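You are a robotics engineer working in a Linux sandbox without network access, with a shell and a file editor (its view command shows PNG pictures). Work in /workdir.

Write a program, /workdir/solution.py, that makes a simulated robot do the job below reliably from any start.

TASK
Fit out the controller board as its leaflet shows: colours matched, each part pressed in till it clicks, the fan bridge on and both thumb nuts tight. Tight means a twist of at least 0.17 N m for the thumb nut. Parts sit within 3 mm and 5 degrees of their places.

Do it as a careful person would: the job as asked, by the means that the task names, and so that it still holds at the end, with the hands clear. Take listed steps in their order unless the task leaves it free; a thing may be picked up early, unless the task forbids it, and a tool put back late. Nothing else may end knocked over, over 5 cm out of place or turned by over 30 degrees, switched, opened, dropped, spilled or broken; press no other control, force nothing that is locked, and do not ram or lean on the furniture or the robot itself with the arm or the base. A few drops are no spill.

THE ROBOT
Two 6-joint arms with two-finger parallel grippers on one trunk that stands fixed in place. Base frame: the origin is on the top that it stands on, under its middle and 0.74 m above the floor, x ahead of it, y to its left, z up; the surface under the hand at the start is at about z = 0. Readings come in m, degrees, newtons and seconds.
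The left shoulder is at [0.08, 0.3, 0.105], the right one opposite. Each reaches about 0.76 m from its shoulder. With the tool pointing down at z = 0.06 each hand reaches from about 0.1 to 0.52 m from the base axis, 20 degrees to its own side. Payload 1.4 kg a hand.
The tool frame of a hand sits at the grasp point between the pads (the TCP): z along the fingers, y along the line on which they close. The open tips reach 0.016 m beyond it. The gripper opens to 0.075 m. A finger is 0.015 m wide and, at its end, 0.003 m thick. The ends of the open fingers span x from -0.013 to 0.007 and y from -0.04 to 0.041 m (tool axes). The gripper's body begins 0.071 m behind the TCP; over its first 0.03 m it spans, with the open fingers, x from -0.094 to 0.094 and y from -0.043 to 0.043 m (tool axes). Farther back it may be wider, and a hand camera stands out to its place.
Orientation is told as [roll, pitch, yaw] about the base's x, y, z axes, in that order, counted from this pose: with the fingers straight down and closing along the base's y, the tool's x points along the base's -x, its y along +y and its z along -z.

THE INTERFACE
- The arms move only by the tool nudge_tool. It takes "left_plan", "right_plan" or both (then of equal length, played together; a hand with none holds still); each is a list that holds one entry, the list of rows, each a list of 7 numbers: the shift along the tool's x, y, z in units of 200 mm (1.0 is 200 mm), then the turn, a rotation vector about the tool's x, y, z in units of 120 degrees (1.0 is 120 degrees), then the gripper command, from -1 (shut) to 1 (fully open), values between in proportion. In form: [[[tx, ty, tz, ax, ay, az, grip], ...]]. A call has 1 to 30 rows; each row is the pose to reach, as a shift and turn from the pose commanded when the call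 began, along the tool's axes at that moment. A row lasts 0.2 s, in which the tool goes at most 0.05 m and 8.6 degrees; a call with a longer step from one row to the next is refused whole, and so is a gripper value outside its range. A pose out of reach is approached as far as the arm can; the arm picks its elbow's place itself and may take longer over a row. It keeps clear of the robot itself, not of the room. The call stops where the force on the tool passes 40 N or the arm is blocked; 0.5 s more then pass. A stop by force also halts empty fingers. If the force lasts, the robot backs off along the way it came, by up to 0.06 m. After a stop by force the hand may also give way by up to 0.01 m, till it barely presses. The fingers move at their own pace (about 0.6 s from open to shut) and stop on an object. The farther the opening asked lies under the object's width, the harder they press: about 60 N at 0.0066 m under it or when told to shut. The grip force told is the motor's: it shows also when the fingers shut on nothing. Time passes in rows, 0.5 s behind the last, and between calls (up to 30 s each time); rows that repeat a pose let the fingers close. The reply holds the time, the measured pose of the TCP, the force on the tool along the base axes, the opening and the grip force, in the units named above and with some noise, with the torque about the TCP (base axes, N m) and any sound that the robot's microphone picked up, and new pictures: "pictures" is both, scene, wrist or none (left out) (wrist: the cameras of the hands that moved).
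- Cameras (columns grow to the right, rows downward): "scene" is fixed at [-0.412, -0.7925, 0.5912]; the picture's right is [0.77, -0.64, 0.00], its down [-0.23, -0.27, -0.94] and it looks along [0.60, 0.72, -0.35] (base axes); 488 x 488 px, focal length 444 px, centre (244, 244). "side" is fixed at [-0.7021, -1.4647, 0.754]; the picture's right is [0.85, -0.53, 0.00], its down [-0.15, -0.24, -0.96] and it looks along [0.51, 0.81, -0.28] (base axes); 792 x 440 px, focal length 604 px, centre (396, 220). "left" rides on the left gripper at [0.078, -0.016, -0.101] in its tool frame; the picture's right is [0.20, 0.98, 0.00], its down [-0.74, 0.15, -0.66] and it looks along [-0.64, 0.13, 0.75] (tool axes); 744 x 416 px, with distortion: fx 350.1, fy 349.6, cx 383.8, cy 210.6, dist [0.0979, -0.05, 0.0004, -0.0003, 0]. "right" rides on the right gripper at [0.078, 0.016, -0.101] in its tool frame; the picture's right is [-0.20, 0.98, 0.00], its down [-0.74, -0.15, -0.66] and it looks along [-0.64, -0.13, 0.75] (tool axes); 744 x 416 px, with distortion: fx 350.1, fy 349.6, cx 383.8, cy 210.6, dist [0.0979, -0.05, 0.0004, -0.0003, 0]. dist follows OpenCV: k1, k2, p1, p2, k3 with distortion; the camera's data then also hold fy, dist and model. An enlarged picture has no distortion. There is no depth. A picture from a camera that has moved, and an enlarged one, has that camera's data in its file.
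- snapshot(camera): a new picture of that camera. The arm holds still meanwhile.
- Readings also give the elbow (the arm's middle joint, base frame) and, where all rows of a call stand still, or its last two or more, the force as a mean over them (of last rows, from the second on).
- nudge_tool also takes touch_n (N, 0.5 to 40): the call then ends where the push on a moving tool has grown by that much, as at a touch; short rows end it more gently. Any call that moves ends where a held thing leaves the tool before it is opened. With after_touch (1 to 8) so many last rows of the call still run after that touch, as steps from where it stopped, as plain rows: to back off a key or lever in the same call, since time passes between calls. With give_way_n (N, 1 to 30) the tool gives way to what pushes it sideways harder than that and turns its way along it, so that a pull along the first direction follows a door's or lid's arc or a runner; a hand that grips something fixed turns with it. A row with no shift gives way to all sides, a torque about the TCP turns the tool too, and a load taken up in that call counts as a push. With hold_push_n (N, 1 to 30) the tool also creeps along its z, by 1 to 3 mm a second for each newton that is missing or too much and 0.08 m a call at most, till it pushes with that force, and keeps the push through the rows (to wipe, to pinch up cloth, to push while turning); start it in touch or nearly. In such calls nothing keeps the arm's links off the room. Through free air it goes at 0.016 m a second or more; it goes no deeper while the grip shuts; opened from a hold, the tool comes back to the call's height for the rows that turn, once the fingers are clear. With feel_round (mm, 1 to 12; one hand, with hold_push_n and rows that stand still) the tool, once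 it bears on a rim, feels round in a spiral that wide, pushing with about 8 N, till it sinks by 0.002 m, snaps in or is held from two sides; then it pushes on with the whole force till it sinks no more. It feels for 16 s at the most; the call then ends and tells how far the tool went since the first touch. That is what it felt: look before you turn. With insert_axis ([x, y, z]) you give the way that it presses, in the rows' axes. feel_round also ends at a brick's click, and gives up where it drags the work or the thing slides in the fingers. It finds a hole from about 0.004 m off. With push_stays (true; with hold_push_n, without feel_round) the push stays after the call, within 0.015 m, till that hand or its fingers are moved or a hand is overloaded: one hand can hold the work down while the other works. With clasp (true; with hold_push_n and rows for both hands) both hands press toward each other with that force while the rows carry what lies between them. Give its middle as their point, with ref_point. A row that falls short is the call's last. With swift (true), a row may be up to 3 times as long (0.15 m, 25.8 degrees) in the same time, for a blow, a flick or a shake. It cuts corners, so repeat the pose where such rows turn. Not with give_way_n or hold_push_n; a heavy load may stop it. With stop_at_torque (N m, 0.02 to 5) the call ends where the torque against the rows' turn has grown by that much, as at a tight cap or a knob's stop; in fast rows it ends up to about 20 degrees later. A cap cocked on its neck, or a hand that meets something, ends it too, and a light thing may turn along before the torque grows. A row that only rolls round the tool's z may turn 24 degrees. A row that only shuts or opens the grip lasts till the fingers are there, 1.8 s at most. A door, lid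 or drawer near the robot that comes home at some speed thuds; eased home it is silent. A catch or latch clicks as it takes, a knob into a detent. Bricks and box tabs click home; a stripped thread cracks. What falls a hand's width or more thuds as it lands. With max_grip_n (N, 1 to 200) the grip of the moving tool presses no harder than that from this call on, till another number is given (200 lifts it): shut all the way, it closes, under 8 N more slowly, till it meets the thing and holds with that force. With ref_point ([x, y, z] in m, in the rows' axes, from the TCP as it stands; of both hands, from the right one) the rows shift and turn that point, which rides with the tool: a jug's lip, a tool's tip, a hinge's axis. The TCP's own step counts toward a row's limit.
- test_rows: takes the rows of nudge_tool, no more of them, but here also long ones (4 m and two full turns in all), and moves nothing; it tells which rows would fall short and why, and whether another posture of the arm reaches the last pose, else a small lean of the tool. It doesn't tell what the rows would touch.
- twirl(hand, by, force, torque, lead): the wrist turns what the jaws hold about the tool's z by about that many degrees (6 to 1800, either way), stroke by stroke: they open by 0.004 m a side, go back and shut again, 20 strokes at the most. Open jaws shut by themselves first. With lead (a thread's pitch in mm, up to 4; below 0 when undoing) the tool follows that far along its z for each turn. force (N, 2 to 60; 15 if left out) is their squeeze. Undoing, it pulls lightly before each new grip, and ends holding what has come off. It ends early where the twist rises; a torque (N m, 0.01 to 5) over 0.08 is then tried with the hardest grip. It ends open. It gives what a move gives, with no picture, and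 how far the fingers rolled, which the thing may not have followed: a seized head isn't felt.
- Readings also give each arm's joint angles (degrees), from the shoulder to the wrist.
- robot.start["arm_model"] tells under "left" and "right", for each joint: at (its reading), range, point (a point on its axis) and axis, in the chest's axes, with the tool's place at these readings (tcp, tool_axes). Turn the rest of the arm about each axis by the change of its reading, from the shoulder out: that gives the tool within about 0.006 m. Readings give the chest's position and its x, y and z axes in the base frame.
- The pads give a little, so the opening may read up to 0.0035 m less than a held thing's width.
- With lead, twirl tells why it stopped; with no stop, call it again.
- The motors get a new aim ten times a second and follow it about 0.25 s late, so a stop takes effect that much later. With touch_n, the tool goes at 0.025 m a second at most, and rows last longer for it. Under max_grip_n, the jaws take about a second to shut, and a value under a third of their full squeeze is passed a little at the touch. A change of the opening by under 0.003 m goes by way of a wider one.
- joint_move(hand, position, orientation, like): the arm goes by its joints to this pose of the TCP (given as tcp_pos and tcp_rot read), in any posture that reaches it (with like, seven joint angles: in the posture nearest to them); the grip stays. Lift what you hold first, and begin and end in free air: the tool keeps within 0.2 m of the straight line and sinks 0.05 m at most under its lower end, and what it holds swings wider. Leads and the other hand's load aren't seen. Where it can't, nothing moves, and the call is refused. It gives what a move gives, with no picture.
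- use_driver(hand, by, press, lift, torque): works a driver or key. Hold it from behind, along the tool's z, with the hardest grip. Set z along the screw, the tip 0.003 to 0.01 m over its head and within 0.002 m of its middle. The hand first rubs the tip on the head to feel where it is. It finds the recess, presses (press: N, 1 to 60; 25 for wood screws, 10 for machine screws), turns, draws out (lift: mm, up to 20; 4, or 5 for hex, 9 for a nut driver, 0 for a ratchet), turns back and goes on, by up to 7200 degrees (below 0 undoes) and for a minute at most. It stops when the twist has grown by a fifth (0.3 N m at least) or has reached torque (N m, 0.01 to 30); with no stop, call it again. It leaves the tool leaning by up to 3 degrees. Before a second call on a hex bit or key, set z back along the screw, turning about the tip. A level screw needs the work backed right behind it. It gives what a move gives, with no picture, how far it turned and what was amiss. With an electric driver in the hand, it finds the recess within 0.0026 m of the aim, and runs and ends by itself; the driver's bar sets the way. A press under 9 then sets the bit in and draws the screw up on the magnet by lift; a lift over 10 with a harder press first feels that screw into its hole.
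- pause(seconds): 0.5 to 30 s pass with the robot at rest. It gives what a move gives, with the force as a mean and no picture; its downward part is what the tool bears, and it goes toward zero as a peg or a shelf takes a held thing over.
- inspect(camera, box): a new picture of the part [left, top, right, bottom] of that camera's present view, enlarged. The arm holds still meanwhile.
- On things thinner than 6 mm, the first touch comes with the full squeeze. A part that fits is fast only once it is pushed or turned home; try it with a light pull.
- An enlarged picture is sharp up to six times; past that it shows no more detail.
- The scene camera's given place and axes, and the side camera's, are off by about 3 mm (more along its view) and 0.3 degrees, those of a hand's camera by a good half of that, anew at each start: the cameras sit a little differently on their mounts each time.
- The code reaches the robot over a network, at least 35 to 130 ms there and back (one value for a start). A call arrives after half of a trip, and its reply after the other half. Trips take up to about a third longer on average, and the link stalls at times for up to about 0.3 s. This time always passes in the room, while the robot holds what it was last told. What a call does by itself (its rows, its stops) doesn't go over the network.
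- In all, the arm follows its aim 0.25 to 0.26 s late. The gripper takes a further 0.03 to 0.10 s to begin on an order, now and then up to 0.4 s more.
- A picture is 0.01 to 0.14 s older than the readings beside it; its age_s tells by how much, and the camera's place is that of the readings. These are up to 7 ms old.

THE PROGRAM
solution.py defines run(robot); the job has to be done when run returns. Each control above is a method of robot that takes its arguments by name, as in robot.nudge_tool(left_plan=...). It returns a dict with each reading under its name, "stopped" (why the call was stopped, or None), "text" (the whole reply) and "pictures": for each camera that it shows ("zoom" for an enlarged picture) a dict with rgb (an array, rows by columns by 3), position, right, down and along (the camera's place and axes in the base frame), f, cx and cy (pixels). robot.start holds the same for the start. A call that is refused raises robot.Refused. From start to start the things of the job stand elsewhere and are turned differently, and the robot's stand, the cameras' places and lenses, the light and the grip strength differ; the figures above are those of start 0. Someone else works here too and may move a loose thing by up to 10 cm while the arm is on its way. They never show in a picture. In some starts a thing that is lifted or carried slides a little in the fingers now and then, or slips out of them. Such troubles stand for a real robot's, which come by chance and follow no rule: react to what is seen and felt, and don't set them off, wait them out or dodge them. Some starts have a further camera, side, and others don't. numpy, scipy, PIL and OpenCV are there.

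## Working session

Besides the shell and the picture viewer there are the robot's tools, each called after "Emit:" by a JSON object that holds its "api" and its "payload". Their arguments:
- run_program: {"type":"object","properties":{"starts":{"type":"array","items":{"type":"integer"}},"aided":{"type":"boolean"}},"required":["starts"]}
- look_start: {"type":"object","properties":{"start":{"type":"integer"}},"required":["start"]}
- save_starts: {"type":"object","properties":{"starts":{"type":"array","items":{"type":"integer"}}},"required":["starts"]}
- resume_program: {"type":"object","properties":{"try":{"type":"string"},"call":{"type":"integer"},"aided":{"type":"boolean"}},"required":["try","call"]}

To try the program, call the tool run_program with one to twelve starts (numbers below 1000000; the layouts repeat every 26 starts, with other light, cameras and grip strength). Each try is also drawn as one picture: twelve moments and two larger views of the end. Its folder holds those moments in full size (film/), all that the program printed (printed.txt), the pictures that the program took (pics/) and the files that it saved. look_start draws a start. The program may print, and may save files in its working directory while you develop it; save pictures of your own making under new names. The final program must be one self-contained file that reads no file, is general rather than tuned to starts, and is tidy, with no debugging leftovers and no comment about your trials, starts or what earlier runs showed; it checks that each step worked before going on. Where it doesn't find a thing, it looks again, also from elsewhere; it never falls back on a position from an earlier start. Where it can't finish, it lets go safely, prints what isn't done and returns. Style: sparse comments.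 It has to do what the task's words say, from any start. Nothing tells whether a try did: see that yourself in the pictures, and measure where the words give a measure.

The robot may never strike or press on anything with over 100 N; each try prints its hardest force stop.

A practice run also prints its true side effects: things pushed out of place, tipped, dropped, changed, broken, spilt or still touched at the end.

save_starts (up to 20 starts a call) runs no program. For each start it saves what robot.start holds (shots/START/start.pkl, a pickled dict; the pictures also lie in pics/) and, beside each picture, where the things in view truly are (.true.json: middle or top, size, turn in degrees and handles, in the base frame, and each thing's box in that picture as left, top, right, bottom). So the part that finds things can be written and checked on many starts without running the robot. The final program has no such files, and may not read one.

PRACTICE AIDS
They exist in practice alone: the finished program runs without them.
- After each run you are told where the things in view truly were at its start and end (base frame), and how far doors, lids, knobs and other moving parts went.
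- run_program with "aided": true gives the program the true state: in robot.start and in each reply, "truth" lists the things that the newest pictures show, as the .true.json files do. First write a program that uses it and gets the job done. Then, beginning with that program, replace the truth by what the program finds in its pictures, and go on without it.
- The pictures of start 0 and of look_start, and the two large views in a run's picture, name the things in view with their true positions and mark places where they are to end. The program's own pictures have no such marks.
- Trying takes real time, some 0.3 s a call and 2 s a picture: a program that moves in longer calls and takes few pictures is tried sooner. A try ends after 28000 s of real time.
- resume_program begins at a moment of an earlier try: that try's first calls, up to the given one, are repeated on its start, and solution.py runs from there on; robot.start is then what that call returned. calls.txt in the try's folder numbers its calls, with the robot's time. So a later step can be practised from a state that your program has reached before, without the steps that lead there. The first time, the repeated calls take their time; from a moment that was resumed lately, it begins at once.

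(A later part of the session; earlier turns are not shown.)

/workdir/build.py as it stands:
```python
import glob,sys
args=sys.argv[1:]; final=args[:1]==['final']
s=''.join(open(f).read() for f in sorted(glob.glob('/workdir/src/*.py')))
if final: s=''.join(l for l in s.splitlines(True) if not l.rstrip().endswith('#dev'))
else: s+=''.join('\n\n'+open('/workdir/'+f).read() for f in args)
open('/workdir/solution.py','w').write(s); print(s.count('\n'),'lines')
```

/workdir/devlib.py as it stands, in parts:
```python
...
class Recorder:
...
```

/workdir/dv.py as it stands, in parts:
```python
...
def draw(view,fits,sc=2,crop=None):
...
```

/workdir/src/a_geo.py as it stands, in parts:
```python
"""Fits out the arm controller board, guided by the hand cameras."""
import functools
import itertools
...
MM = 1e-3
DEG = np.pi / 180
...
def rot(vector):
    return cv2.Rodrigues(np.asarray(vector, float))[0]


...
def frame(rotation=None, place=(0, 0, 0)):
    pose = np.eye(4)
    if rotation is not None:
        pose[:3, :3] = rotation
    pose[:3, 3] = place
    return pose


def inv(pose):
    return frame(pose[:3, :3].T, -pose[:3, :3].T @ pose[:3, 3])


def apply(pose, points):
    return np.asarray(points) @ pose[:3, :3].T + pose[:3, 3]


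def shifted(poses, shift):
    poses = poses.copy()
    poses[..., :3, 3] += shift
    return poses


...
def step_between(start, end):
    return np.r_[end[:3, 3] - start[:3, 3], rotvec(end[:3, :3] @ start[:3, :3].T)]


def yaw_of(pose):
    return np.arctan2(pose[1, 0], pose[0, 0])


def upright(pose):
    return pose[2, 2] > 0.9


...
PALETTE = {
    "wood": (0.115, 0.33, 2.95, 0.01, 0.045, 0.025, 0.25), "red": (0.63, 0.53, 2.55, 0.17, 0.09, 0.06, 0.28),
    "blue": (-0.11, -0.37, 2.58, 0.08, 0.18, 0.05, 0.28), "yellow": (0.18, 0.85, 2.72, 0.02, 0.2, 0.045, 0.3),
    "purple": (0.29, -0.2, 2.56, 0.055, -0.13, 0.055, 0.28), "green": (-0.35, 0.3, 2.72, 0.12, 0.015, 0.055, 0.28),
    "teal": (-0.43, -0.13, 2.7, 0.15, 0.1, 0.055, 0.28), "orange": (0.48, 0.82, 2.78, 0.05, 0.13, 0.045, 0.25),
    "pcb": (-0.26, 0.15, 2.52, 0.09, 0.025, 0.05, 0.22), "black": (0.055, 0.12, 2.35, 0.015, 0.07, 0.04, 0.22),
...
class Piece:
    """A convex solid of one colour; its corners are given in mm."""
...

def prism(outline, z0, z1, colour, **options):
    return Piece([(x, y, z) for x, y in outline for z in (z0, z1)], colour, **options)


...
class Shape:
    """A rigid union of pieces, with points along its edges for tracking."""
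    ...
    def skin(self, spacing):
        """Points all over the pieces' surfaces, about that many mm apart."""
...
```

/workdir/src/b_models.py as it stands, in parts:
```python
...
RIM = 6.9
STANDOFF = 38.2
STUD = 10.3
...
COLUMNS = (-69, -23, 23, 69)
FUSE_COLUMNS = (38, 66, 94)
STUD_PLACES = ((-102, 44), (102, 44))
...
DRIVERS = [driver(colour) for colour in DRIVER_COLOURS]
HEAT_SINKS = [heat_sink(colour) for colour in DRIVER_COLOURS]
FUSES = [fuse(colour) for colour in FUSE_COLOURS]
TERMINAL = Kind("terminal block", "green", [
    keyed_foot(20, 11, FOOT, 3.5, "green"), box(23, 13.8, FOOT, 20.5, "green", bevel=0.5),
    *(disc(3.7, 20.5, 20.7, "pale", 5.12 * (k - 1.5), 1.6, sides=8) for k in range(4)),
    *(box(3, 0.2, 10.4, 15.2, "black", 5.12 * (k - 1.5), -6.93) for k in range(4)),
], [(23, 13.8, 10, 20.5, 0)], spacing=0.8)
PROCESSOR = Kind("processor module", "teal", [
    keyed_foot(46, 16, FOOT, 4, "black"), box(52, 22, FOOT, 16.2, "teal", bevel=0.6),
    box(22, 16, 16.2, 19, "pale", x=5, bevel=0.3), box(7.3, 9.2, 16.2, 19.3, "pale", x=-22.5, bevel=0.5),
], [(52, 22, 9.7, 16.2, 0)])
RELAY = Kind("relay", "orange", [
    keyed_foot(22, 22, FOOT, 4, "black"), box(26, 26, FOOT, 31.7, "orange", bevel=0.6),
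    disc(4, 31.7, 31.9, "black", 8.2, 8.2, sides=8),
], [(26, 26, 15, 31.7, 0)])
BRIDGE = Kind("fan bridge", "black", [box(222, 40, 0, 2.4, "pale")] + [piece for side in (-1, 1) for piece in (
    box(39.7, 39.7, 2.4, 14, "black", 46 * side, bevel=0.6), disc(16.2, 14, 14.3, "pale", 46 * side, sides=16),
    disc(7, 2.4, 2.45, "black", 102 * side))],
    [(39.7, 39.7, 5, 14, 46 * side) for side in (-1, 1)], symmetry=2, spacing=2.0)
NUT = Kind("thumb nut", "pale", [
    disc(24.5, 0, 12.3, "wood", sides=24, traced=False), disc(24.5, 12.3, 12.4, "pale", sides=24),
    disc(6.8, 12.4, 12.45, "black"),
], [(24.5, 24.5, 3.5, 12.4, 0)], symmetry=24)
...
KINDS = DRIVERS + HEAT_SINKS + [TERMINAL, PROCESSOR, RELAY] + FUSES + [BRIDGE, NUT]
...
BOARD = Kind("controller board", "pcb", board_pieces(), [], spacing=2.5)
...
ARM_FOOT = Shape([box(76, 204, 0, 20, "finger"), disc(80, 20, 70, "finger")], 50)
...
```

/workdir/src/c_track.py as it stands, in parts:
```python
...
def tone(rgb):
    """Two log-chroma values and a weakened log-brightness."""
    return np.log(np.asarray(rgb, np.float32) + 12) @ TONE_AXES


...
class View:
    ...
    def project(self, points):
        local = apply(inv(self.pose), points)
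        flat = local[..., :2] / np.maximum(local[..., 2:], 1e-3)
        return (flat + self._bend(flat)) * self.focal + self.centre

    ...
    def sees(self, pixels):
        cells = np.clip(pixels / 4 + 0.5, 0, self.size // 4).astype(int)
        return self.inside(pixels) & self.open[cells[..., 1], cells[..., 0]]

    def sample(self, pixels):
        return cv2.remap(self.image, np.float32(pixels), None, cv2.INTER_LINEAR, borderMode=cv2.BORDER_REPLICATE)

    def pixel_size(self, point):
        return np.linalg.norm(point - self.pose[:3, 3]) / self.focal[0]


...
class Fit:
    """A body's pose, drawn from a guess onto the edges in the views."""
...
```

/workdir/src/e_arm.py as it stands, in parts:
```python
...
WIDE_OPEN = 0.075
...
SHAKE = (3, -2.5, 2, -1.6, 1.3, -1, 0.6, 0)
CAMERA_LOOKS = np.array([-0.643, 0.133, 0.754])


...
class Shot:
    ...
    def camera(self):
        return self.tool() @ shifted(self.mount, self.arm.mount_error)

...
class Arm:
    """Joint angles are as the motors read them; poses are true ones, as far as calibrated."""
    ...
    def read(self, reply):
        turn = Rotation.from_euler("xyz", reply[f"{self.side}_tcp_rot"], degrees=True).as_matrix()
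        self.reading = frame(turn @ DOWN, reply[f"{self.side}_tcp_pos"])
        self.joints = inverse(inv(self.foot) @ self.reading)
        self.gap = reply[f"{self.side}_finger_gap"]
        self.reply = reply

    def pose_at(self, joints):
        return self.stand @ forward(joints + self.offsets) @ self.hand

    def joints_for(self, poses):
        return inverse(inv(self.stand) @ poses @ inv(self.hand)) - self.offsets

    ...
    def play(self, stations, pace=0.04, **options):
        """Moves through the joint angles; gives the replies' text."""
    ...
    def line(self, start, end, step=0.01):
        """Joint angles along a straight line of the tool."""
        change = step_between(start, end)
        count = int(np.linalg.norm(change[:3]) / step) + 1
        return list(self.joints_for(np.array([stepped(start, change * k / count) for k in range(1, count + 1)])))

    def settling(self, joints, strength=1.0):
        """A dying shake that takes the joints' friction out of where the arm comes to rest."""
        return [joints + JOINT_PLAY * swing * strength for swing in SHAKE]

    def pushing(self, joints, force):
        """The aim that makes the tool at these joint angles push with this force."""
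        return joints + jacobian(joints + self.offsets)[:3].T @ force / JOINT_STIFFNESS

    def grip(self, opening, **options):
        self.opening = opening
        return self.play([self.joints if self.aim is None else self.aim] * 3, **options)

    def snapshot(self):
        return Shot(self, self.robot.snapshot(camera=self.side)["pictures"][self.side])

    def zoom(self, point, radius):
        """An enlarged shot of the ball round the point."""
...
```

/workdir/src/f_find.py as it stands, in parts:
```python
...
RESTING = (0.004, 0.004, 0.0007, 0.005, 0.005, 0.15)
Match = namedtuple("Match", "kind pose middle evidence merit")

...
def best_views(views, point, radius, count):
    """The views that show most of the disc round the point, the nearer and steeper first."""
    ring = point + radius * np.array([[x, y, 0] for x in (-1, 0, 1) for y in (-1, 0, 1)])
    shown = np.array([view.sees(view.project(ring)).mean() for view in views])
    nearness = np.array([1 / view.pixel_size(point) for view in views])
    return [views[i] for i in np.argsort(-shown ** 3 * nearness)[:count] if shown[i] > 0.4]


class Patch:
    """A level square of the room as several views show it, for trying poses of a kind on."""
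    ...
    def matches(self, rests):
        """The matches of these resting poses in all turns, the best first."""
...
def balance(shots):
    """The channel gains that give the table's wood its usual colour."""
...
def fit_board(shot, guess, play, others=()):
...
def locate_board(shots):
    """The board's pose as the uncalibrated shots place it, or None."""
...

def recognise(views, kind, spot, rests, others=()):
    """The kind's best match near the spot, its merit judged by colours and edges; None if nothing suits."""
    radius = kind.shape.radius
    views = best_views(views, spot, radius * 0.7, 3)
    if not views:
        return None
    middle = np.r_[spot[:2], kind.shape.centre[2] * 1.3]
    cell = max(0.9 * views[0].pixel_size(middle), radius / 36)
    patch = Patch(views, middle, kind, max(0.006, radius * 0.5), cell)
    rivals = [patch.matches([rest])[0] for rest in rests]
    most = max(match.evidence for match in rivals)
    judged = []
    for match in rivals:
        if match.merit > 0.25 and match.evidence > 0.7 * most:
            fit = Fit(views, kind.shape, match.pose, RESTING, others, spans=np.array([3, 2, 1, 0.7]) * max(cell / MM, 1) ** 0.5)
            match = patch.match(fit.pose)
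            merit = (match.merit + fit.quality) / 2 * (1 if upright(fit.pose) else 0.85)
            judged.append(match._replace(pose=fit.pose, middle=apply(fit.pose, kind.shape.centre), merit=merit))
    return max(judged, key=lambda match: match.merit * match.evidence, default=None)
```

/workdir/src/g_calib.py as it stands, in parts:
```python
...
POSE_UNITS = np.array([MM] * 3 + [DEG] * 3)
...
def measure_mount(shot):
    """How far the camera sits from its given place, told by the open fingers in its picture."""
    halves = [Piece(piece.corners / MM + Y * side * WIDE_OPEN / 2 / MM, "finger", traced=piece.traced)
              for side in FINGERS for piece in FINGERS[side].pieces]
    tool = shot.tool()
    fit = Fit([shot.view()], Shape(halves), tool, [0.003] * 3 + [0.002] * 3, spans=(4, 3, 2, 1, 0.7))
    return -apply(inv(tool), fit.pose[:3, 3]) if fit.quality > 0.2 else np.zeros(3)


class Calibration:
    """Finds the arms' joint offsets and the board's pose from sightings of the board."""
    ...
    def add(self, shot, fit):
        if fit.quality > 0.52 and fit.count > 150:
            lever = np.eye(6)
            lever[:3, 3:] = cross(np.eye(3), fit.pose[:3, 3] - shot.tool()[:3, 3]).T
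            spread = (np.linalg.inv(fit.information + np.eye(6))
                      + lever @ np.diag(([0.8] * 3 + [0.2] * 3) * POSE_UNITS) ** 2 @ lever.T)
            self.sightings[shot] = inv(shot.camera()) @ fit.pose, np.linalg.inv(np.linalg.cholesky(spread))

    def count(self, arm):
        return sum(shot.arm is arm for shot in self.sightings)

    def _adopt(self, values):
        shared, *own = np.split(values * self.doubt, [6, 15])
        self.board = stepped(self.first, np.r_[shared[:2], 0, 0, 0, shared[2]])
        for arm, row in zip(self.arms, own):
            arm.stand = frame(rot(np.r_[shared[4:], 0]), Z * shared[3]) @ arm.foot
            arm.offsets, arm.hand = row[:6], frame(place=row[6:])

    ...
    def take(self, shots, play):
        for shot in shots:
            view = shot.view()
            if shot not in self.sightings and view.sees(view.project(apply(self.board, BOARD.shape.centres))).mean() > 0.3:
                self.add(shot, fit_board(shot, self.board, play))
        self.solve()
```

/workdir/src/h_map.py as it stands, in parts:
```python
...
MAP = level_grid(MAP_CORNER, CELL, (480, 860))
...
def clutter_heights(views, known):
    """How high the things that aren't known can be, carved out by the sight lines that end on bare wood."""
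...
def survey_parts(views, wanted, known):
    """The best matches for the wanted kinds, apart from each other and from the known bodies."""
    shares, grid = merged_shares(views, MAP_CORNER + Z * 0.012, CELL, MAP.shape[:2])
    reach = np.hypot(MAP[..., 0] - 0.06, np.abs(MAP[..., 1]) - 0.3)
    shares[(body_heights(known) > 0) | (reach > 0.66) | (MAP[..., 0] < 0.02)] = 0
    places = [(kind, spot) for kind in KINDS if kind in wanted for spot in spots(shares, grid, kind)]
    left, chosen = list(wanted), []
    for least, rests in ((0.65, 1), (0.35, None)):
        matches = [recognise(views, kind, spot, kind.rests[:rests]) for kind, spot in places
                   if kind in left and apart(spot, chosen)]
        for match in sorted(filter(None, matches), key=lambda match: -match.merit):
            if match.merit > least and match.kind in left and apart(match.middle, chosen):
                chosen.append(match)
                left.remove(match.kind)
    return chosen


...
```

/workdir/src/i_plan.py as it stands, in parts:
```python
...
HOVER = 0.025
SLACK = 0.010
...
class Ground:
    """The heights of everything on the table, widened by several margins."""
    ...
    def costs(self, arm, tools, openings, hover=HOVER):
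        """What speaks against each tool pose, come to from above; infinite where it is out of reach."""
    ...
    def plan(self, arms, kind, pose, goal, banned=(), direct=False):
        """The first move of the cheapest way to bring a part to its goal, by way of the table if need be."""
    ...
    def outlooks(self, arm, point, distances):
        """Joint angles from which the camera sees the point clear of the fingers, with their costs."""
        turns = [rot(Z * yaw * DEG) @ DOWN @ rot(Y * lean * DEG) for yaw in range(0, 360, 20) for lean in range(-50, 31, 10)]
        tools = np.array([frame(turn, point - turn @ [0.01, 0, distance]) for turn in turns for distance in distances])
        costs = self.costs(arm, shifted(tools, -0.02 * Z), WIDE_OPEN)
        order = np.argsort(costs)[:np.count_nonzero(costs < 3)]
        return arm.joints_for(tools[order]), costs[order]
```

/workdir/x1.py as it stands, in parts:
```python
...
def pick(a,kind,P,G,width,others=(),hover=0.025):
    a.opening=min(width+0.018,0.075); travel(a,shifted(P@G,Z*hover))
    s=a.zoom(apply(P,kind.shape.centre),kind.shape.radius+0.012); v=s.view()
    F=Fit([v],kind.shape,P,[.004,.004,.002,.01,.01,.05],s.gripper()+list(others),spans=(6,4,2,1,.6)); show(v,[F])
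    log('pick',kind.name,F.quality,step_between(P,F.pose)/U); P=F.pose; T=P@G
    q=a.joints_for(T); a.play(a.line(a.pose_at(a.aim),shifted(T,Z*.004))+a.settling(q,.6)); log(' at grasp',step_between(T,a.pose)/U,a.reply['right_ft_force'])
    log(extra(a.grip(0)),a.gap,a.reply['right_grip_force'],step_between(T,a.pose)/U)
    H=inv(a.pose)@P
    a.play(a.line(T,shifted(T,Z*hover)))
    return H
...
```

```bash
cd /workdir && python - <<'EOF'
s=open('/workdir/src/f_find.py').read()
a=s.index('def recognise(')
s=s[:a]+'''def ribbing(views, pose):
    """How strongly a heat sink's top is ribbed across its x."""
    steps = np.arange(-6, 6.1, 0.25)
    top = apply(pose, np.stack([*np.meshgrid(steps, steps, indexing="ij"), np.full((49, 49), 17)], -1) * MM)
    profiles = [tone(view.sample(view.project(top)))[..., 2].mean(1) for view in views]
    return sum(np.std(profile - ndimage.gaussian_filter1d(profile, 5)) for profile in profiles)


def recognise(views, kind, spot, rests, others=()):
    """The kind's best match near the spot, its merit judged by colours and edges; None if nothing suits."""
    radius = kind.shape.radius
    views = best_views(views, spot, radius * 0.7, 3)
    if not views:
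        return None
    middle = np.r_[spot[:2], kind.shape.centre[2] * 1.3]
    cell = max(0.9 * views[0].pixel_size(middle), radius / 36)
    patch = Patch(views, middle, kind, max(0.006, radius * 0.5), cell)

    def refined(pose, doubt=RESTING):
        fit = Fit(views, kind.shape, pose, doubt, others, spans=np.array([3, 2, 1, 0.7]) * max(cell / MM, 1) ** 0.5)
        match = patch.match(fit.pose)
        merit = (match.merit + fit.quality) / 2 * (1 if upright(pose) else 0.85)
        return match._replace(pose=fit.pose, middle=apply(fit.pose, kind.shape.centre), merit=merit)

    rivals = [patch.matches([rest])[0] for rest in rests]
    most = max(match.evidence for match in rivals)
    rivals = [refined(match.pose) for match in rivals if match.merit > 0.25 and match.evidence > 0.7 * most]
    if not rivals:
        return None
    best = max(rivals, key=lambda match: match.merit * match.evidence)
    turned = [best.pose @ frame(rot(Z * k * np.pi / 2)) for k in range(4 // min(kind.symmetry, 4))]
    if upright(best.pose):
        pose = max(turned, key=lambda pose: ribbing(views, pose) if kind in HEAT_SINKS else patch.match(pose).evidence)
        best = best if pose is turned[0] else refined(pose)
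    leaning = refined(best.pose, LEANING)
    return leaning if leaning.merit > best.merit + 0.06 else best
'''
s=s.replace('Match = namedtuple','LEANING = (0.004, 0.004, 0.003, 0.15, 0.15, 0.15)\nMatch = namedtuple')
open('/workdir/src/f_find.py','w').write(s)
s=open('/workdir/src/h_map.py').read()
s=s.replace("((0.65, 1), (0.35, None))","((0.58, 1), (0.35, None))")
open('/workdir/src/h_map.py','w').write(s)
s=open('/workdir/src/a_geo.py').read()
s=s.replace('''

def prism(''','''
    def placed(self, pose):
        return Piece(apply(pose, self.corners) / MM, list(PALETTE)[self.colour], self.bevel / MM, self.traced)


def prism(''')
open('/workdir/src/a_geo.py','w').write(s)
s=open('/workdir/src/g_calib.py').read()
s=s.replace('''    halves = [Piece(piece.corners / MM + Y * side * WIDE_OPEN / 2 / MM, "finger", traced=piece.traced)
              for side in FINGERS for piece in FINGERS[side].pieces]''','''    halves = [piece.placed(frame(place=Y * side * WIDE_OPEN / 2)) for side in FINGERS for piece in FINGERS[side].pieces]''')
s=s.replace('''            if shot not in self.sightings and view.sees(view.project(apply(self.board, BOARD.shape.centres))).mean() > 0.3:
                self.add(shot, fit_board(shot, self.board, play))''','''            if view.sees(view.project(apply(self.board, BOARD.shape.centres))).mean() > 0.3:
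                self.add(shot, fit_board(shot, self.board, 0 if shot in self.sightings else play))''')
open('/workdir/src/g_calib.py','w').write(s)
s=open('/workdir/src/e_arm.py').read()
s=s.replace('''    def pose_at(self''','''    def posture(self, degrees):
        """Joint angles given for the right arm, mirrored for the left."""
        joints = np.array(degrees, float)
        return (joints if self.sign < 0 else joints * [-1, 1, 1, 1, -1, -1] + [0, 0, 0, 0, 180, 0]) * DEG

    def pose_at(self''').replace('CAMERA_LOOKS = np.array([-0.643, 0.133, 0.754])\n','')
open('/workdir/src/e_arm.py','w').write(s)
EOF
cat > src/j_job.py <<'EOF'


# ---------------------------------------------------------------- the job

PARKED = (-40, -10, 90, 85, 90, 0)
SURVEY = ([(turn, 0, 90, 85, 130, -100) for turn in (-20, 15, 50, 80)]
          + [(turn, 0, 90, 85, 50, 100) for turn in (30, 0, -30, -60)])
HELD = (0.0015, 0.0005, 0.0012, 0.01, 0.04, 0.015)
Seat = namedtuple("Seat", "kind pose depth")


def seat(kind, x, y, z=0.0, depth=RIM):
    return Seat(kind, frame(place=np.array([x, y, z]) * MM), depth * MM)


STEPS = [
    [seat(kind, x, 44) for kind, x in zip(DRIVERS, COLUMNS)],
    [seat(kind, x, 49, 17.9, 3.9) for kind, x in zip(HEAT_SINKS, COLUMNS)],
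    [seat(TERMINAL, x, -52) for x in COLUMNS],
    [seat(RELAY, -4, -8), seat(PROCESSOR, -66, -8)],
    [seat(kind, x, -8) for kind, x in zip(FUSES, FUSE_COLUMNS)],
    [seat(BRIDGE, 0, 44, STANDOFF, STUD)],
    [seat(NUT, x, y, STANDOFF + STUD, 0) for x, y in STUD_PLACES],
]


class Failed(Exception):
    """A step did not work out."""


class Part:
    def __init__(self, match):
        self.kind, self.pose, self.merit = match.kind, match.pose, match.merit
        self.fitted, self.banned = False, set()

    @property
    def middle(self):
        return apply(self.pose, self.kind.shape.centre)


class Job:
    def __init__(self, robot):
        self.robot = robot
        self.arms = [Arm(robot, side) for side in ("left", "right")]
        self.parts, self.assembly, self.clutter = [], BOARD.shape, np.zeros(MAP.shape[:2], np.float32)
        self.calibration = self.working = None

    @property
    def board(self):
        return self.calibration.board

    def bodies(self, without=None):
        return ([(self.assembly, self.board)] + [(ARM_FOOT, arm.foot) for arm in self.arms]
                + [(part.kind.shape, part.pose) for part in self.parts if part is not without and not part.fitted])

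    def ground(self, without=None):
        return Ground(self.clutter, self.bodies(without))

    # ------------------------------------------------------------ moving about

    def travel(self, arm, joints, part=None, held=None, settle=True):
        """Moves over everything to these joint angles, after parking the other arm."""
        if self.working not in (None, arm):
            self.park()
        self.working = arm
        load = np.zeros((0, 3)) if part is None else apply(held, part.kind.shape.skin(6))
        route = self.ground(part).route(arm, arm.joints, joints, max(arm.gap, arm.opening), load)
        arm.play(route + (arm.settling(joints) if settle else [joints]), pace=0.04 if part else 0.048)

    def park(self):
        if self.working:
            self.travel(self.working, self.working.posture(PARKED), settle=False)
            self.working = None

    # ------------------------------------------------------------ looking round

    def sweep(self):
        """Pictures of the whole table from high above."""
        self.park()
        shots = []
        for arm in self.arms:
            arm.opening = 0.004
            for posture in SURVEY:
                arm.play([arm.posture(posture)] * 2, pace=0.048)
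                shots.append(arm.snapshot())
            arm.play([arm.posture(PARKED)], pace=0.048)
        return shots

    def look_at_board(self, arm, count):
        """Pictures of the board from postures as unlike each other as can be."""
        options, _ = self.ground().outlooks(arm, self.board[:3, 3], (0.13, 0.2, 0.3))
        options = options[arm.pose_at(options)[:, 2, 3] > 0.12]
        chosen, shots = [arm.posture(posture) for posture in SURVEY], []
        for _ in range(count if len(options) else 0):
            unlikeness = np.linalg.norm((options[:, None] - chosen) * [1, 2, 2, 1, 1, 0.5], axis=2).min(1)
            chosen.append(options[unlikeness.argmax()])
        for joints in sorted(chosen[len(SURVEY):], key=lambda joints: joints[5]):
            with contextlib.suppress(Halted):
                self.travel(arm, joints, settle=False)
                shots.append(arm.snapshot())
        return shots

    def take_stock(self, shots):
        """Finds the loose parts and whatever else stands on the table."""
        views = [shot.view() for shot in shots]
        wanted = [seat.kind for step in STEPS for seat in step]
        self.parts = [part for part in self.parts if part.fitted]
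        for part in self.parts:
            wanted.remove(part.kind)
        self.parts += map(Part, survey_parts(views, wanted, self.bodies()))
        self.clutter = clutter_heights(views, self.bodies())
        dev("stock", [(p.kind.name, round(float(p.merit), 2), round(float(p.pose[2, 2]), 2)) for p in self.parts if p.merit < .65 or p.pose[2, 2] < .999], len(self.parts))  #dev

    def prepare(self):
        for arm in self.arms:
            arm.play([np.r_[arm.joints[0], arm.posture(PARKED)[1:5], arm.joints[5]]])
        for _ in range(2):
            shots = self.sweep()
            for arm in self.arms:
                arm.gains = balance([shot for shot in shots if shot.arm is arm])
                arm.mount_error += measure_mount(arm.first_shot)
            board = locate_board(shots)
            if board is not None:
                break
        else:
            raise Failed("the board was not found")
        self.calibration = Calibration(self.arms, board)
        self.calibration.take(shots, 0.04)
        self.clutter = clutter_heights([shot.view() for shot in shots], self.bodies())
        closer = [shot for arm in self.arms for shot in self.look_at_board(arm, 5)]
        self.calibration.take(closer, 0.04)
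        self.calibration.take(shots + closer, 0.015)
        dev_calibration(self)  #dev
        self.take_stock(shots + closer)

    def examine(self, arm, part):
        """Places the part anew by an enlarged picture; tells whether it was there."""
        shape = part.kind.shape
        shot = arm.snapshot() if part.kind is BRIDGE else arm.zoom(part.middle, shape.radius + 0.012)
        others = shot.gripper() + self.bodies(part)
        match = recognise([shot.view()], part.kind, part.middle, part.kind.rests[:1], others)
        if not match or match.merit < 0.8 or not upright(part.pose):
            match = recognise([shot.view()], part.kind, part.middle, part.kind.rests, others)
        dev_examine(shot, part, match, others)  #dev
        if not match or match.merit < 0.45:
            return False
        part.pose = min(match.pose @ part.kind.turns, key=lambda pose: np.linalg.norm(step_between(part.pose, pose)[3:]))
        part.merit = match.merit
        return True

    def overlook(self, point, distance, skip=0):
        """Brings a camera over the point, from another side for each one skipped; gives its arm."""
        ground = self.ground()
        options = [(cost + 0.3 * np.abs(joints - arm.joints).max() + 0.5 * (arm is not self.working), arm, joints)
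                   for arm in self.arms for joints, cost in zip(*ground.outlooks(arm, point, [distance]))]
        for _ in range(skip + 1):
            if not options:
                raise Failed("there is no way to look at it")
            _, arm, joints = min(options, key=lambda option: option[0])
            options = [option for option in options if option[1] is not arm or np.abs(option[2] - joints).max() > 50 * DEG]
        arm.opening = 0.004
        self.travel(arm, joints, settle=False)
        return arm

    def search(self, part):
        """Finds a part that isn't where it was: first near by, then all over the table."""
        shots = []
        for skip in range(2):
            with contextlib.suppress(Failed, Halted):
                shots.append(self.overlook(part.middle * [1, 1, 0], 0.19, skip).snapshot())
                for match in survey_parts([shot.view() for shot in shots], [part.kind], self.bodies(part)):
                    if match.merit > 0.55:
                        part.pose, part.merit = match.pose, match.merit
                        dev("found again", part.middle, match.merit)  #dev
                        return
        self.take_stock(self.sweep())

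    # ------------------------------------------------------------ handling parts

    def approach(self, part, seat):
        """Hovers over the part until its place and the plan for it hold; gives the move."""
        if part.merit < 0.6 or not upright(part.pose):
            self.examine(self.overlook(part.middle, 0.08), part)
        move = None
        for _ in range(5):
            if move is None:
                move = self.ground(part).plan(self.arms, part.kind, part.pose, self.board @ seat.pose, part.banned)
                dev("plan", part.kind.name, move.arm.side, "lean", move.grasp.lean, "w", move.grasp.width, "final", move.final, "cost", round(move.cost, 1))  #dev
                if not np.isfinite(move.cost):
                    raise Failed("there is no way to grasp it")
            arm, part.pose = move.arm, move.source
            arm.opening = move.grasp.width + SLACK
            try:
                self.travel(arm, arm.joints_for(shifted(part.pose @ move.grasp.tool, Z * HOVER)))
            except Halted:
                part.banned.add((arm, move.grasp.lean, *move.grasp.tool[:3, 1].round()))
                raise
            if not self.examine(arm, part):
                self.search(part)
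                raise Failed("it is not where it was")
            change = step_between(move.source, part.pose)
            cost = self.ground(part).costs(arm, part.pose @ move.grasp.tool, arm.opening)
            if np.linalg.norm(change[:3]) < 0.006 and np.linalg.norm(change[3:]) < 12 * DEG and cost < move.cost + 3:
                return move
            move = None
        raise Failed("its place stays unclear")

    def pick(self, part, move):
        """Takes the part and lifts it; gives its pose in the tool's frame."""
        arm, grasp = move.arm, move.grasp
        tool = part.pose @ grasp.tool
        above = arm.joints_for(shifted(tool, Z * HOVER))
        arm.play([above] + arm.line(arm.pose_at(above), shifted(tool, Z * 0.003)) + arm.settling(arm.joints_for(tool), 0.7))
        miss = step_between(tool, arm.pose)
        if np.linalg.norm(miss[:3]) > 0.005:
            raise Failed("the fingers met something")
        arm.grip(0)
        dev("picked", miss / POSE_UNITS, "gap", arm.gap, "w", grasp.width)  #dev
        shift = (arm.pose[:3, 3] - tool[:3, 3]) @ tool[:3, :3] * [1, 0, 1]
        if abs(arm.gap + MM - grasp.width) > 0.003:
            raise Failed("the grasp missed")
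        arm.play(arm.line(tool, shifted(tool, Z * HOVER)))
        return shifted(inv(grasp.tool), -shift)

    def release(self, arm, width):
        """Lets go where the hand is and draws it up."""
        arm.play([arm.joints], pace=0.05)
        arm.grip(min(width + 0.007, WIDE_OPEN))
        arm.play(arm.line(arm.pose, shifted(arm.pose, Z * HOVER)))

    def carry(self, part, move, held, pose):
        """Brings the held part to this pose."""
        arm, start = move.arm, part.pose
        self.travel(arm, arm.joints_for(pose @ inv(held)), part, held)
        part.pose = pose
        if arm.gap < move.grasp.width - 0.004:
            part.pose, part.merit = start, 0
            raise Failed("it slipped out")

    def set_down(self, part, move, held):
        arm = move.arm
        self.carry(part, move, held, shifted(move.target, Z * 0.008))
        held, _ = self.sight(arm, part, move, held)
        joints = arm.joints_for(move.target @ inv(held))
        arm.play(arm.settling(joints, 0.5) + [arm.pushing(joints, -2 * Z)] * 2)
        part.pose, part.banned = move.target, set()
        self.release(arm, move.grasp.width)

    def sight(self, arm, part, move, held, doubt=HELD):
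        """The held part's pose in the tool's frame and the board's pose, both by one picture."""
        shape = part.kind.shape
        shot = arm.snapshot() if part.kind is BRIDGE else arm.zoom(apply(arm.pose @ held, shape.centre * [1, 1, 0.5]), shape.radius + 0.016)
        view, tool, gripper = shot.view(), shot.tool(), shot.gripper(move.grasp.width)
        fit = Fit([view], shape, tool @ held, doubt, gripper + self.bodies(part), (4, 3, 2, 1, 0.6), tool[:3, :3])
        host = Fit([view], self.assembly, self.board, (0.003, 0.003, 0.0015, 0.004, 0.004, 0.01),
                   gripper + [(shape, fit.pose)], (4, 3, 2, 1, 0.6))
        dev_sight(self, view, tool, held, fit, host)  #dev
        return inv(tool) @ fit.pose, host.pose if host.count > 40 else self.board

    def enter(self, arm, held, place, depth, swing):
        """Lowers the held part into its place with a small circling; gives the height still to go."""
        def joints(height, turn=0.0, radius=0.0):
            return arm.joints_for(shifted(place, [radius * np.cos(turn), radius * np.sin(turn), height]) @ inv(held))

        heights = np.r_[np.linspace(depth + 1.5 * MM, depth - 2.5 * MM, 12), np.linspace(depth - 3.5 * MM, -2 * MM, 4)]
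        radii = np.r_[np.full(12, swing), np.linspace(swing, 0, 4)]
        arm.play(arm.settling(joints(depth + 2.5 * MM))[:-1]
                 + [joints(height, 2.4 * k, radius) for k, (height, radius) in enumerate(zip(heights, radii))])
        dev("entered", step_between(place, arm.pose @ held) / POSE_UNITS, arm.reply[arm.side + "_ft_force"])  #dev
        return (arm.pose @ held)[2, 3] - place[2, 3]

    def press(self, arm):
        """Pushes straight down, harder and harder; tells whether it clicked."""
        joints = arm.joints
        for force in (6, 10, 14, 18, 22, 26, 30):
            text = arm.play([arm.pushing(joints, -Z * force)] * 2)
            dev("  press", force, round((arm.pose[2, 3] - arm.pose_at(joints)[2, 3]) / MM, 1), arm.reply[arm.side + "_ft_force"], [l for l in text.split("\n") if "heard" in l])  #dev
            if "snap" in text:
                return True
        return False

    def insert(self, part, move, held, seat):
        arm, turn = move.arm, inv(self.board @ seat.pose) @ move.target
        self.carry(part, move, held, shifted(move.target, Z * (seat.depth + 0.005)))
        for attempt in range(4):
            held, board = self.sight(arm, part, move, held)
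            place = board @ seat.pose @ turn
            left = self.enter(arm, held, place, seat.depth, (1.5 + 0.5 * attempt) * MM)
            if part.kind in (BRIDGE, NUT):  #dev
                return dev_special(self, part, move, held, seat, place)  #dev
            if self.press(arm):
                dev_seated(self, arm, part, move, held, seat, turn)  #dev
                break
            arm.play(arm.line(arm.pose, shifted(place, Z * (seat.depth + 0.004)) @ inv(held)))
        else:
            raise Failed("it does not click in")
        self.mark_fitted(part, seat.pose @ turn)
        self.release(arm, move.grasp.width)

    def mark_fitted(self, part, pose):
        part.fitted = True
        self.assembly = Shape(self.assembly.pieces + [piece.placed(pose) for piece in part.kind.shape.pieces], 2.0)

    def recover(self):
        """Lets go and lifts the hand."""
        arm = self.working
        if arm:
            with contextlib.suppress(Halted):
                self.release(arm, arm.gap + 0.003)

    def fill(self, seat):
        """Gets a part into the seat; tells whether that worked."""
        for _ in range(7):
            loose = [part for part in self.parts if part.kind is seat.kind and not part.fitted]
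            try:
                if not loose:
                    self.take_stock(self.sweep())
                    continue
                part = min(loose, key=lambda part: part.middle @ self.board[:3, 0])
                move = self.approach(part, seat)
                held = self.pick(part, move)
                if move.final:
                    self.insert(part, move, held, seat)
                    return True
                self.set_down(part, move, held)
            except (Failed, Halted) as trouble:
                dev("TROUBLE", seat.kind.name, repr(trouble))  #dev
                self.recover()
        return False


def run(robot):
    job = Job(robot)
    job.prepare()
    for step in STEPS:
        for seat in step:
            if not job.fill(seat):
                print("Not fitted:", seat.kind.name)
    job.park()
EOF
sed -i 's/^import functools/import contextlib\nimport functools/' src/a_geo.py
cat > dev.py <<'EOF'
import sys,pickle,time,os
sys.path.insert(0,'/workdir')
from dv import draw
from devlib import Recorder
LOG=None; ROBOT=[None]; NP=[0]; T0=time.time()
def dev(*a):
    global LOG
    if LOG is None: LOG=open('log.txt','w')
    np.set_printoptions(precision=1,suppress=True,linewidth=200)
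    r=ROBOT[0]; print(f'[{r.n} {r.t:.0f}s {time.time()-T0:.0f}]' if r else '',*[np.round(x,4) if isinstance(x,float) else x for x in a],file=LOG,flush=True)
def dev_show(view,fits,tag):
    NP[0]+=1; cv2.imwrite(f'fit{NP[0]:03d}_{tag}.jpg',draw(view,fits,1.3)); return NP[0]
def dev_calibration(job):
    C=job.calibration
    e=np.array([step_between(C.board,sh.camera()@r)/POSE_UNITS for sh,(r,w) in C.sightings.items()])
    dev('calib',[C.count(a) for a in job.arms],'rms',np.sqrt((e**2).mean(0)).round(2).tolist(),'stand',(C.values*C.doubt)[3:6]/[MM,DEG,DEG],[a.offsets/DEG for a in job.arms],[a.hand[:3,3]/MM for a in job.arms],[a.mount_error/MM for a in job.arms],C.board[:2,3].round(4).tolist(),round(yaw_of(C.board)/DEG,1))
def dev_examine(shot,part,match,others):
    v=shot.view()
    if not match: return dev('examine',dev_show(v,[],'ex'),part.kind.name,None)
    F=Fit([v],part.kind.shape,match.pose,[1e-5]*6,others,spans=(.7,))
    P=min(match.pose@part.kind.turns,key=lambda pose:np.linalg.norm(step_between(part.pose,pose)[3:]))
    dev('examine',dev_show(v,[F],'ex'),part.kind.name,round(float(match.merit),2),round(F.quality,2),step_between(part.pose,P)/POSE_UNITS)
def dev_sight(job,view,tool,held,fit,host):
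    dev('sight',dev_show(view,[fit,host],'si'),round(fit.quality,2),fit.count,round(host.quality,2),host.count,'inhand',step_between(held,inv(tool)@fit.pose)/POSE_UNITS,'host',step_between(job.board,host.pose)/POSE_UNITS)
def dev_seated(job,arm,part,move,held,seat,turn):
    arm.play([arm.pushing(arm.joints,-2*Z)]*2)
    h,b=job.sight(arm,part,move,held); true=inv(arm.pose)@b@seat.pose@turn
    dev('SEATED',part.kind.name,arm.side,move.grasp.lean,round(move.grasp.width*1e3),'true-held(tool)',step_between(held,true)/POSE_UNITS,'true-now',step_between(h,true)/POSE_UNITS)
def dev_special(job,part,move,held,seat,place):
    raise SystemExit
class _P(pickle.Pickler):
    def persistent_id(s,o):
        if o is ROBOT[0]: return 'robot'
        if isinstance(o,Kind): return o.name
class _U(pickle.Unpickler):
    def persistent_load(s,i): return ROBOT[0] if i=='robot' else {k.name:k for k in KINDS+[BOARD]}[i]
    def find_class(s,m,n): return globals()[n] if n in('Job','Arm','Shot','Part','Calibration','Shape','Piece') else super().find_class(m,n)
def _plain(o):
    return o
def checkpoint(job,i):
    C=job.calibration; name=lambda a:a.side
    d=dict(i=i,n=ROBOT[0].n,clutter=np.float16(job.clutter),working=job.working and job.working.side,first=C.first,values=C.values,
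        parts=[(p.kind.name,p.pose,p.merit,p.fitted) for p in job.parts],fitted=FITTED[:],
        arms=[dict(gains=a.gains,mount_error=a.mount_error,opening=a.opening,aim=a.aim,reply={k:v for k,v in a.reply.items() if k!='pictures'},shot=(dict(a.first_shot.picture),a.first_shot.mount)) for a in job.arms])
    for a in d['arms']: a['shot'][0]['rgb']=None
    pickle.dump(d,open(f'ck{i:02d}.pkl','wb')); dev('CHECKPOINT',i,'call',ROBOT[0].n)
FITTED=[]
_mark=Job.mark_fitted
def _mark2(s,part,pose): FITTED.append((part.kind.name,pose)); _mark(s,part,pose)
Job.mark_fitted=_mark2
def restore(robot,f):
    d=pickle.load(open(f,'rb')); K={k.name:k for k in KINDS}; robot.n=d['n']
    pics={}
    for side,a in zip(('left','right'),d['arms']): pics[side]=dict(a['shot'][0],rgb=np.zeros((416,744,3),np.uint8))
    robot.start=dict(d['arms'][0]['reply'],pictures=pics); job=Job(robot)
    for arm,a in zip(job.arms,d['arms']):
        arm.read(a['reply']); arm.gains,arm.mount_error,arm.opening,arm.aim=a['gains'],a['mount_error'],a['opening'],a['aim']; arm.first_shot.mount=a['shot'][1]
        if d['working']==arm.side: job.working=arm
    job.calibration=C=Calibration(job.arms,d['first']); C.values=d['values']; C._adopt(C.values); job.clutter=np.float32(d['clutter'])
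    for n,P,m,f in d['parts']: p=Part(Match(K[n],P,None,0,m)); p.fitted=f; job.parts.append(p)
    FITTED[:]=d['fitted']
    job.assembly=Shape(BOARD.shape.pieces+[piece.placed(P) for n,P in FITTED for piece in K[n].shape.pieces],2.0)
    return job,d['i']
RESUME=None; ONLY=None
def run(robot):
    ROBOT[0]=robot=Recorder(robot); seats=[s for step in STEPS for s in step]
    if RESUME: job,i0=restore(robot,'/workdir/runs/'+RESUME)
    else: job=Job(robot); job.prepare(); i0=0
    for i in (range(i0,len(seats)) if ONLY is None else ONLY):
        checkpoint(job,i)
        if not job.fill(seats[i]): print('Not fitted:',seats[i].kind.name); dev('NOT FITTED')
    checkpoint(job,(ONLY[-1] if ONLY else len(seats)-1)+1)
    job.park(); dev('END')
EOF
echo "ONLY=[0,1,4,8,12,13,15]" > opt.py; python build.py dev.py opt.py
```

```text
1675 lines
```

Emit:
{"api": "run_program", "payload": {"starts": [2]}}

```text
start 2: the program ran to its end; ended at 1033 s after 496 calls; force stops 0; side effects: none; picture: runs/015_start2/film.png
truly, at the start (base frame, m): fan bridge middle [0.466, -0.027, 0.007], turned -89.0 degrees; red driver module middle [0.175, -0.002, 0.011], turned -17.0 degrees; red heat sink middle [0.413, 0.105, 0.009], turned -54.0 degrees; blue driver module middle [0.212, 0.091, 0.011], turned -121.0 degrees; blue heat sink middle [0.349, 0.121, 0.009], turned 37.0 degrees; yellow driver module middle [0.204, -0.061, 0.011], turned -26.0 degrees; yellow heat sink middle [0.312, 0.09, 0.009], turned -166.0 degrees; purple driver module middle [0.387, 0.175, 0.011], turned -99.0 degrees; purple heat sink middle [0.154, -0.112, 0.009], turned -73.0 degrees; terminal block middle [0.413, -0.179, 0.011], turned -69.0 degrees; terminal block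 middle [0.231, -0.212, 0.011], turned -105.0 degrees; terminal block middle [0.107, -0.12, 0.011], turned 111.0 degrees; terminal block middle [0.398, -0.288, 0.011], turned 37.0 degrees; processor module middle [0.41, 0.049, 0.01], turned -103.0 degrees; relay middle [0.447, 0.175, 0.016], turned -144.0 degrees; red fuse middle [0.221, -0.379, 0.015], turned -113.0 degrees
truly, at the end (base frame, m): fan bridge middle [0.466, -0.027, 0.007], turned -89.0 degrees; red driver module middle [0.367, -0.031, 0.023], turned -90.0 degrees; red heat sink middle [0.372, -0.031, 0.039], turned -91.0 degrees; blue driver module middle [0.367, -0.077, 0.023], turned -90.0 degrees; blue heat sink middle [0.349, 0.121, 0.009], turned 37.0 degrees; yellow driver module middle [0.204, -0.061, 0.011], turned -26.0 degrees; yellow heat sink middle [0.312, 0.09, 0.009], turned -166.0 degrees; purple driver module middle [0.387, 0.175, 0.011], turned -99.0 degrees; purple heat sink middle [0.154, -0.112, 0.009], turned -73.0 degrees; terminal block middle [0.413, -0.179, 0.011], turned -69.0 degrees; terminal block middle [0.231, -0.212, 0.011], turned -105.0 degrees; terminal block middle [0.271, -0.031, 0.023], turned -90.0 degrees; terminal block middle [0.398, -0.288, 0.011], turned 37.0 degrees; processor module middle [0.315, -0.034, 0.022], turned -90.0 degrees; relay middle [0.315, -0.096, 0.028], turned -90.0 degrees; red fuse middle [0.221, -0.379, 0.015], turned -113.0 degrees
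Not fitted: processor module
```

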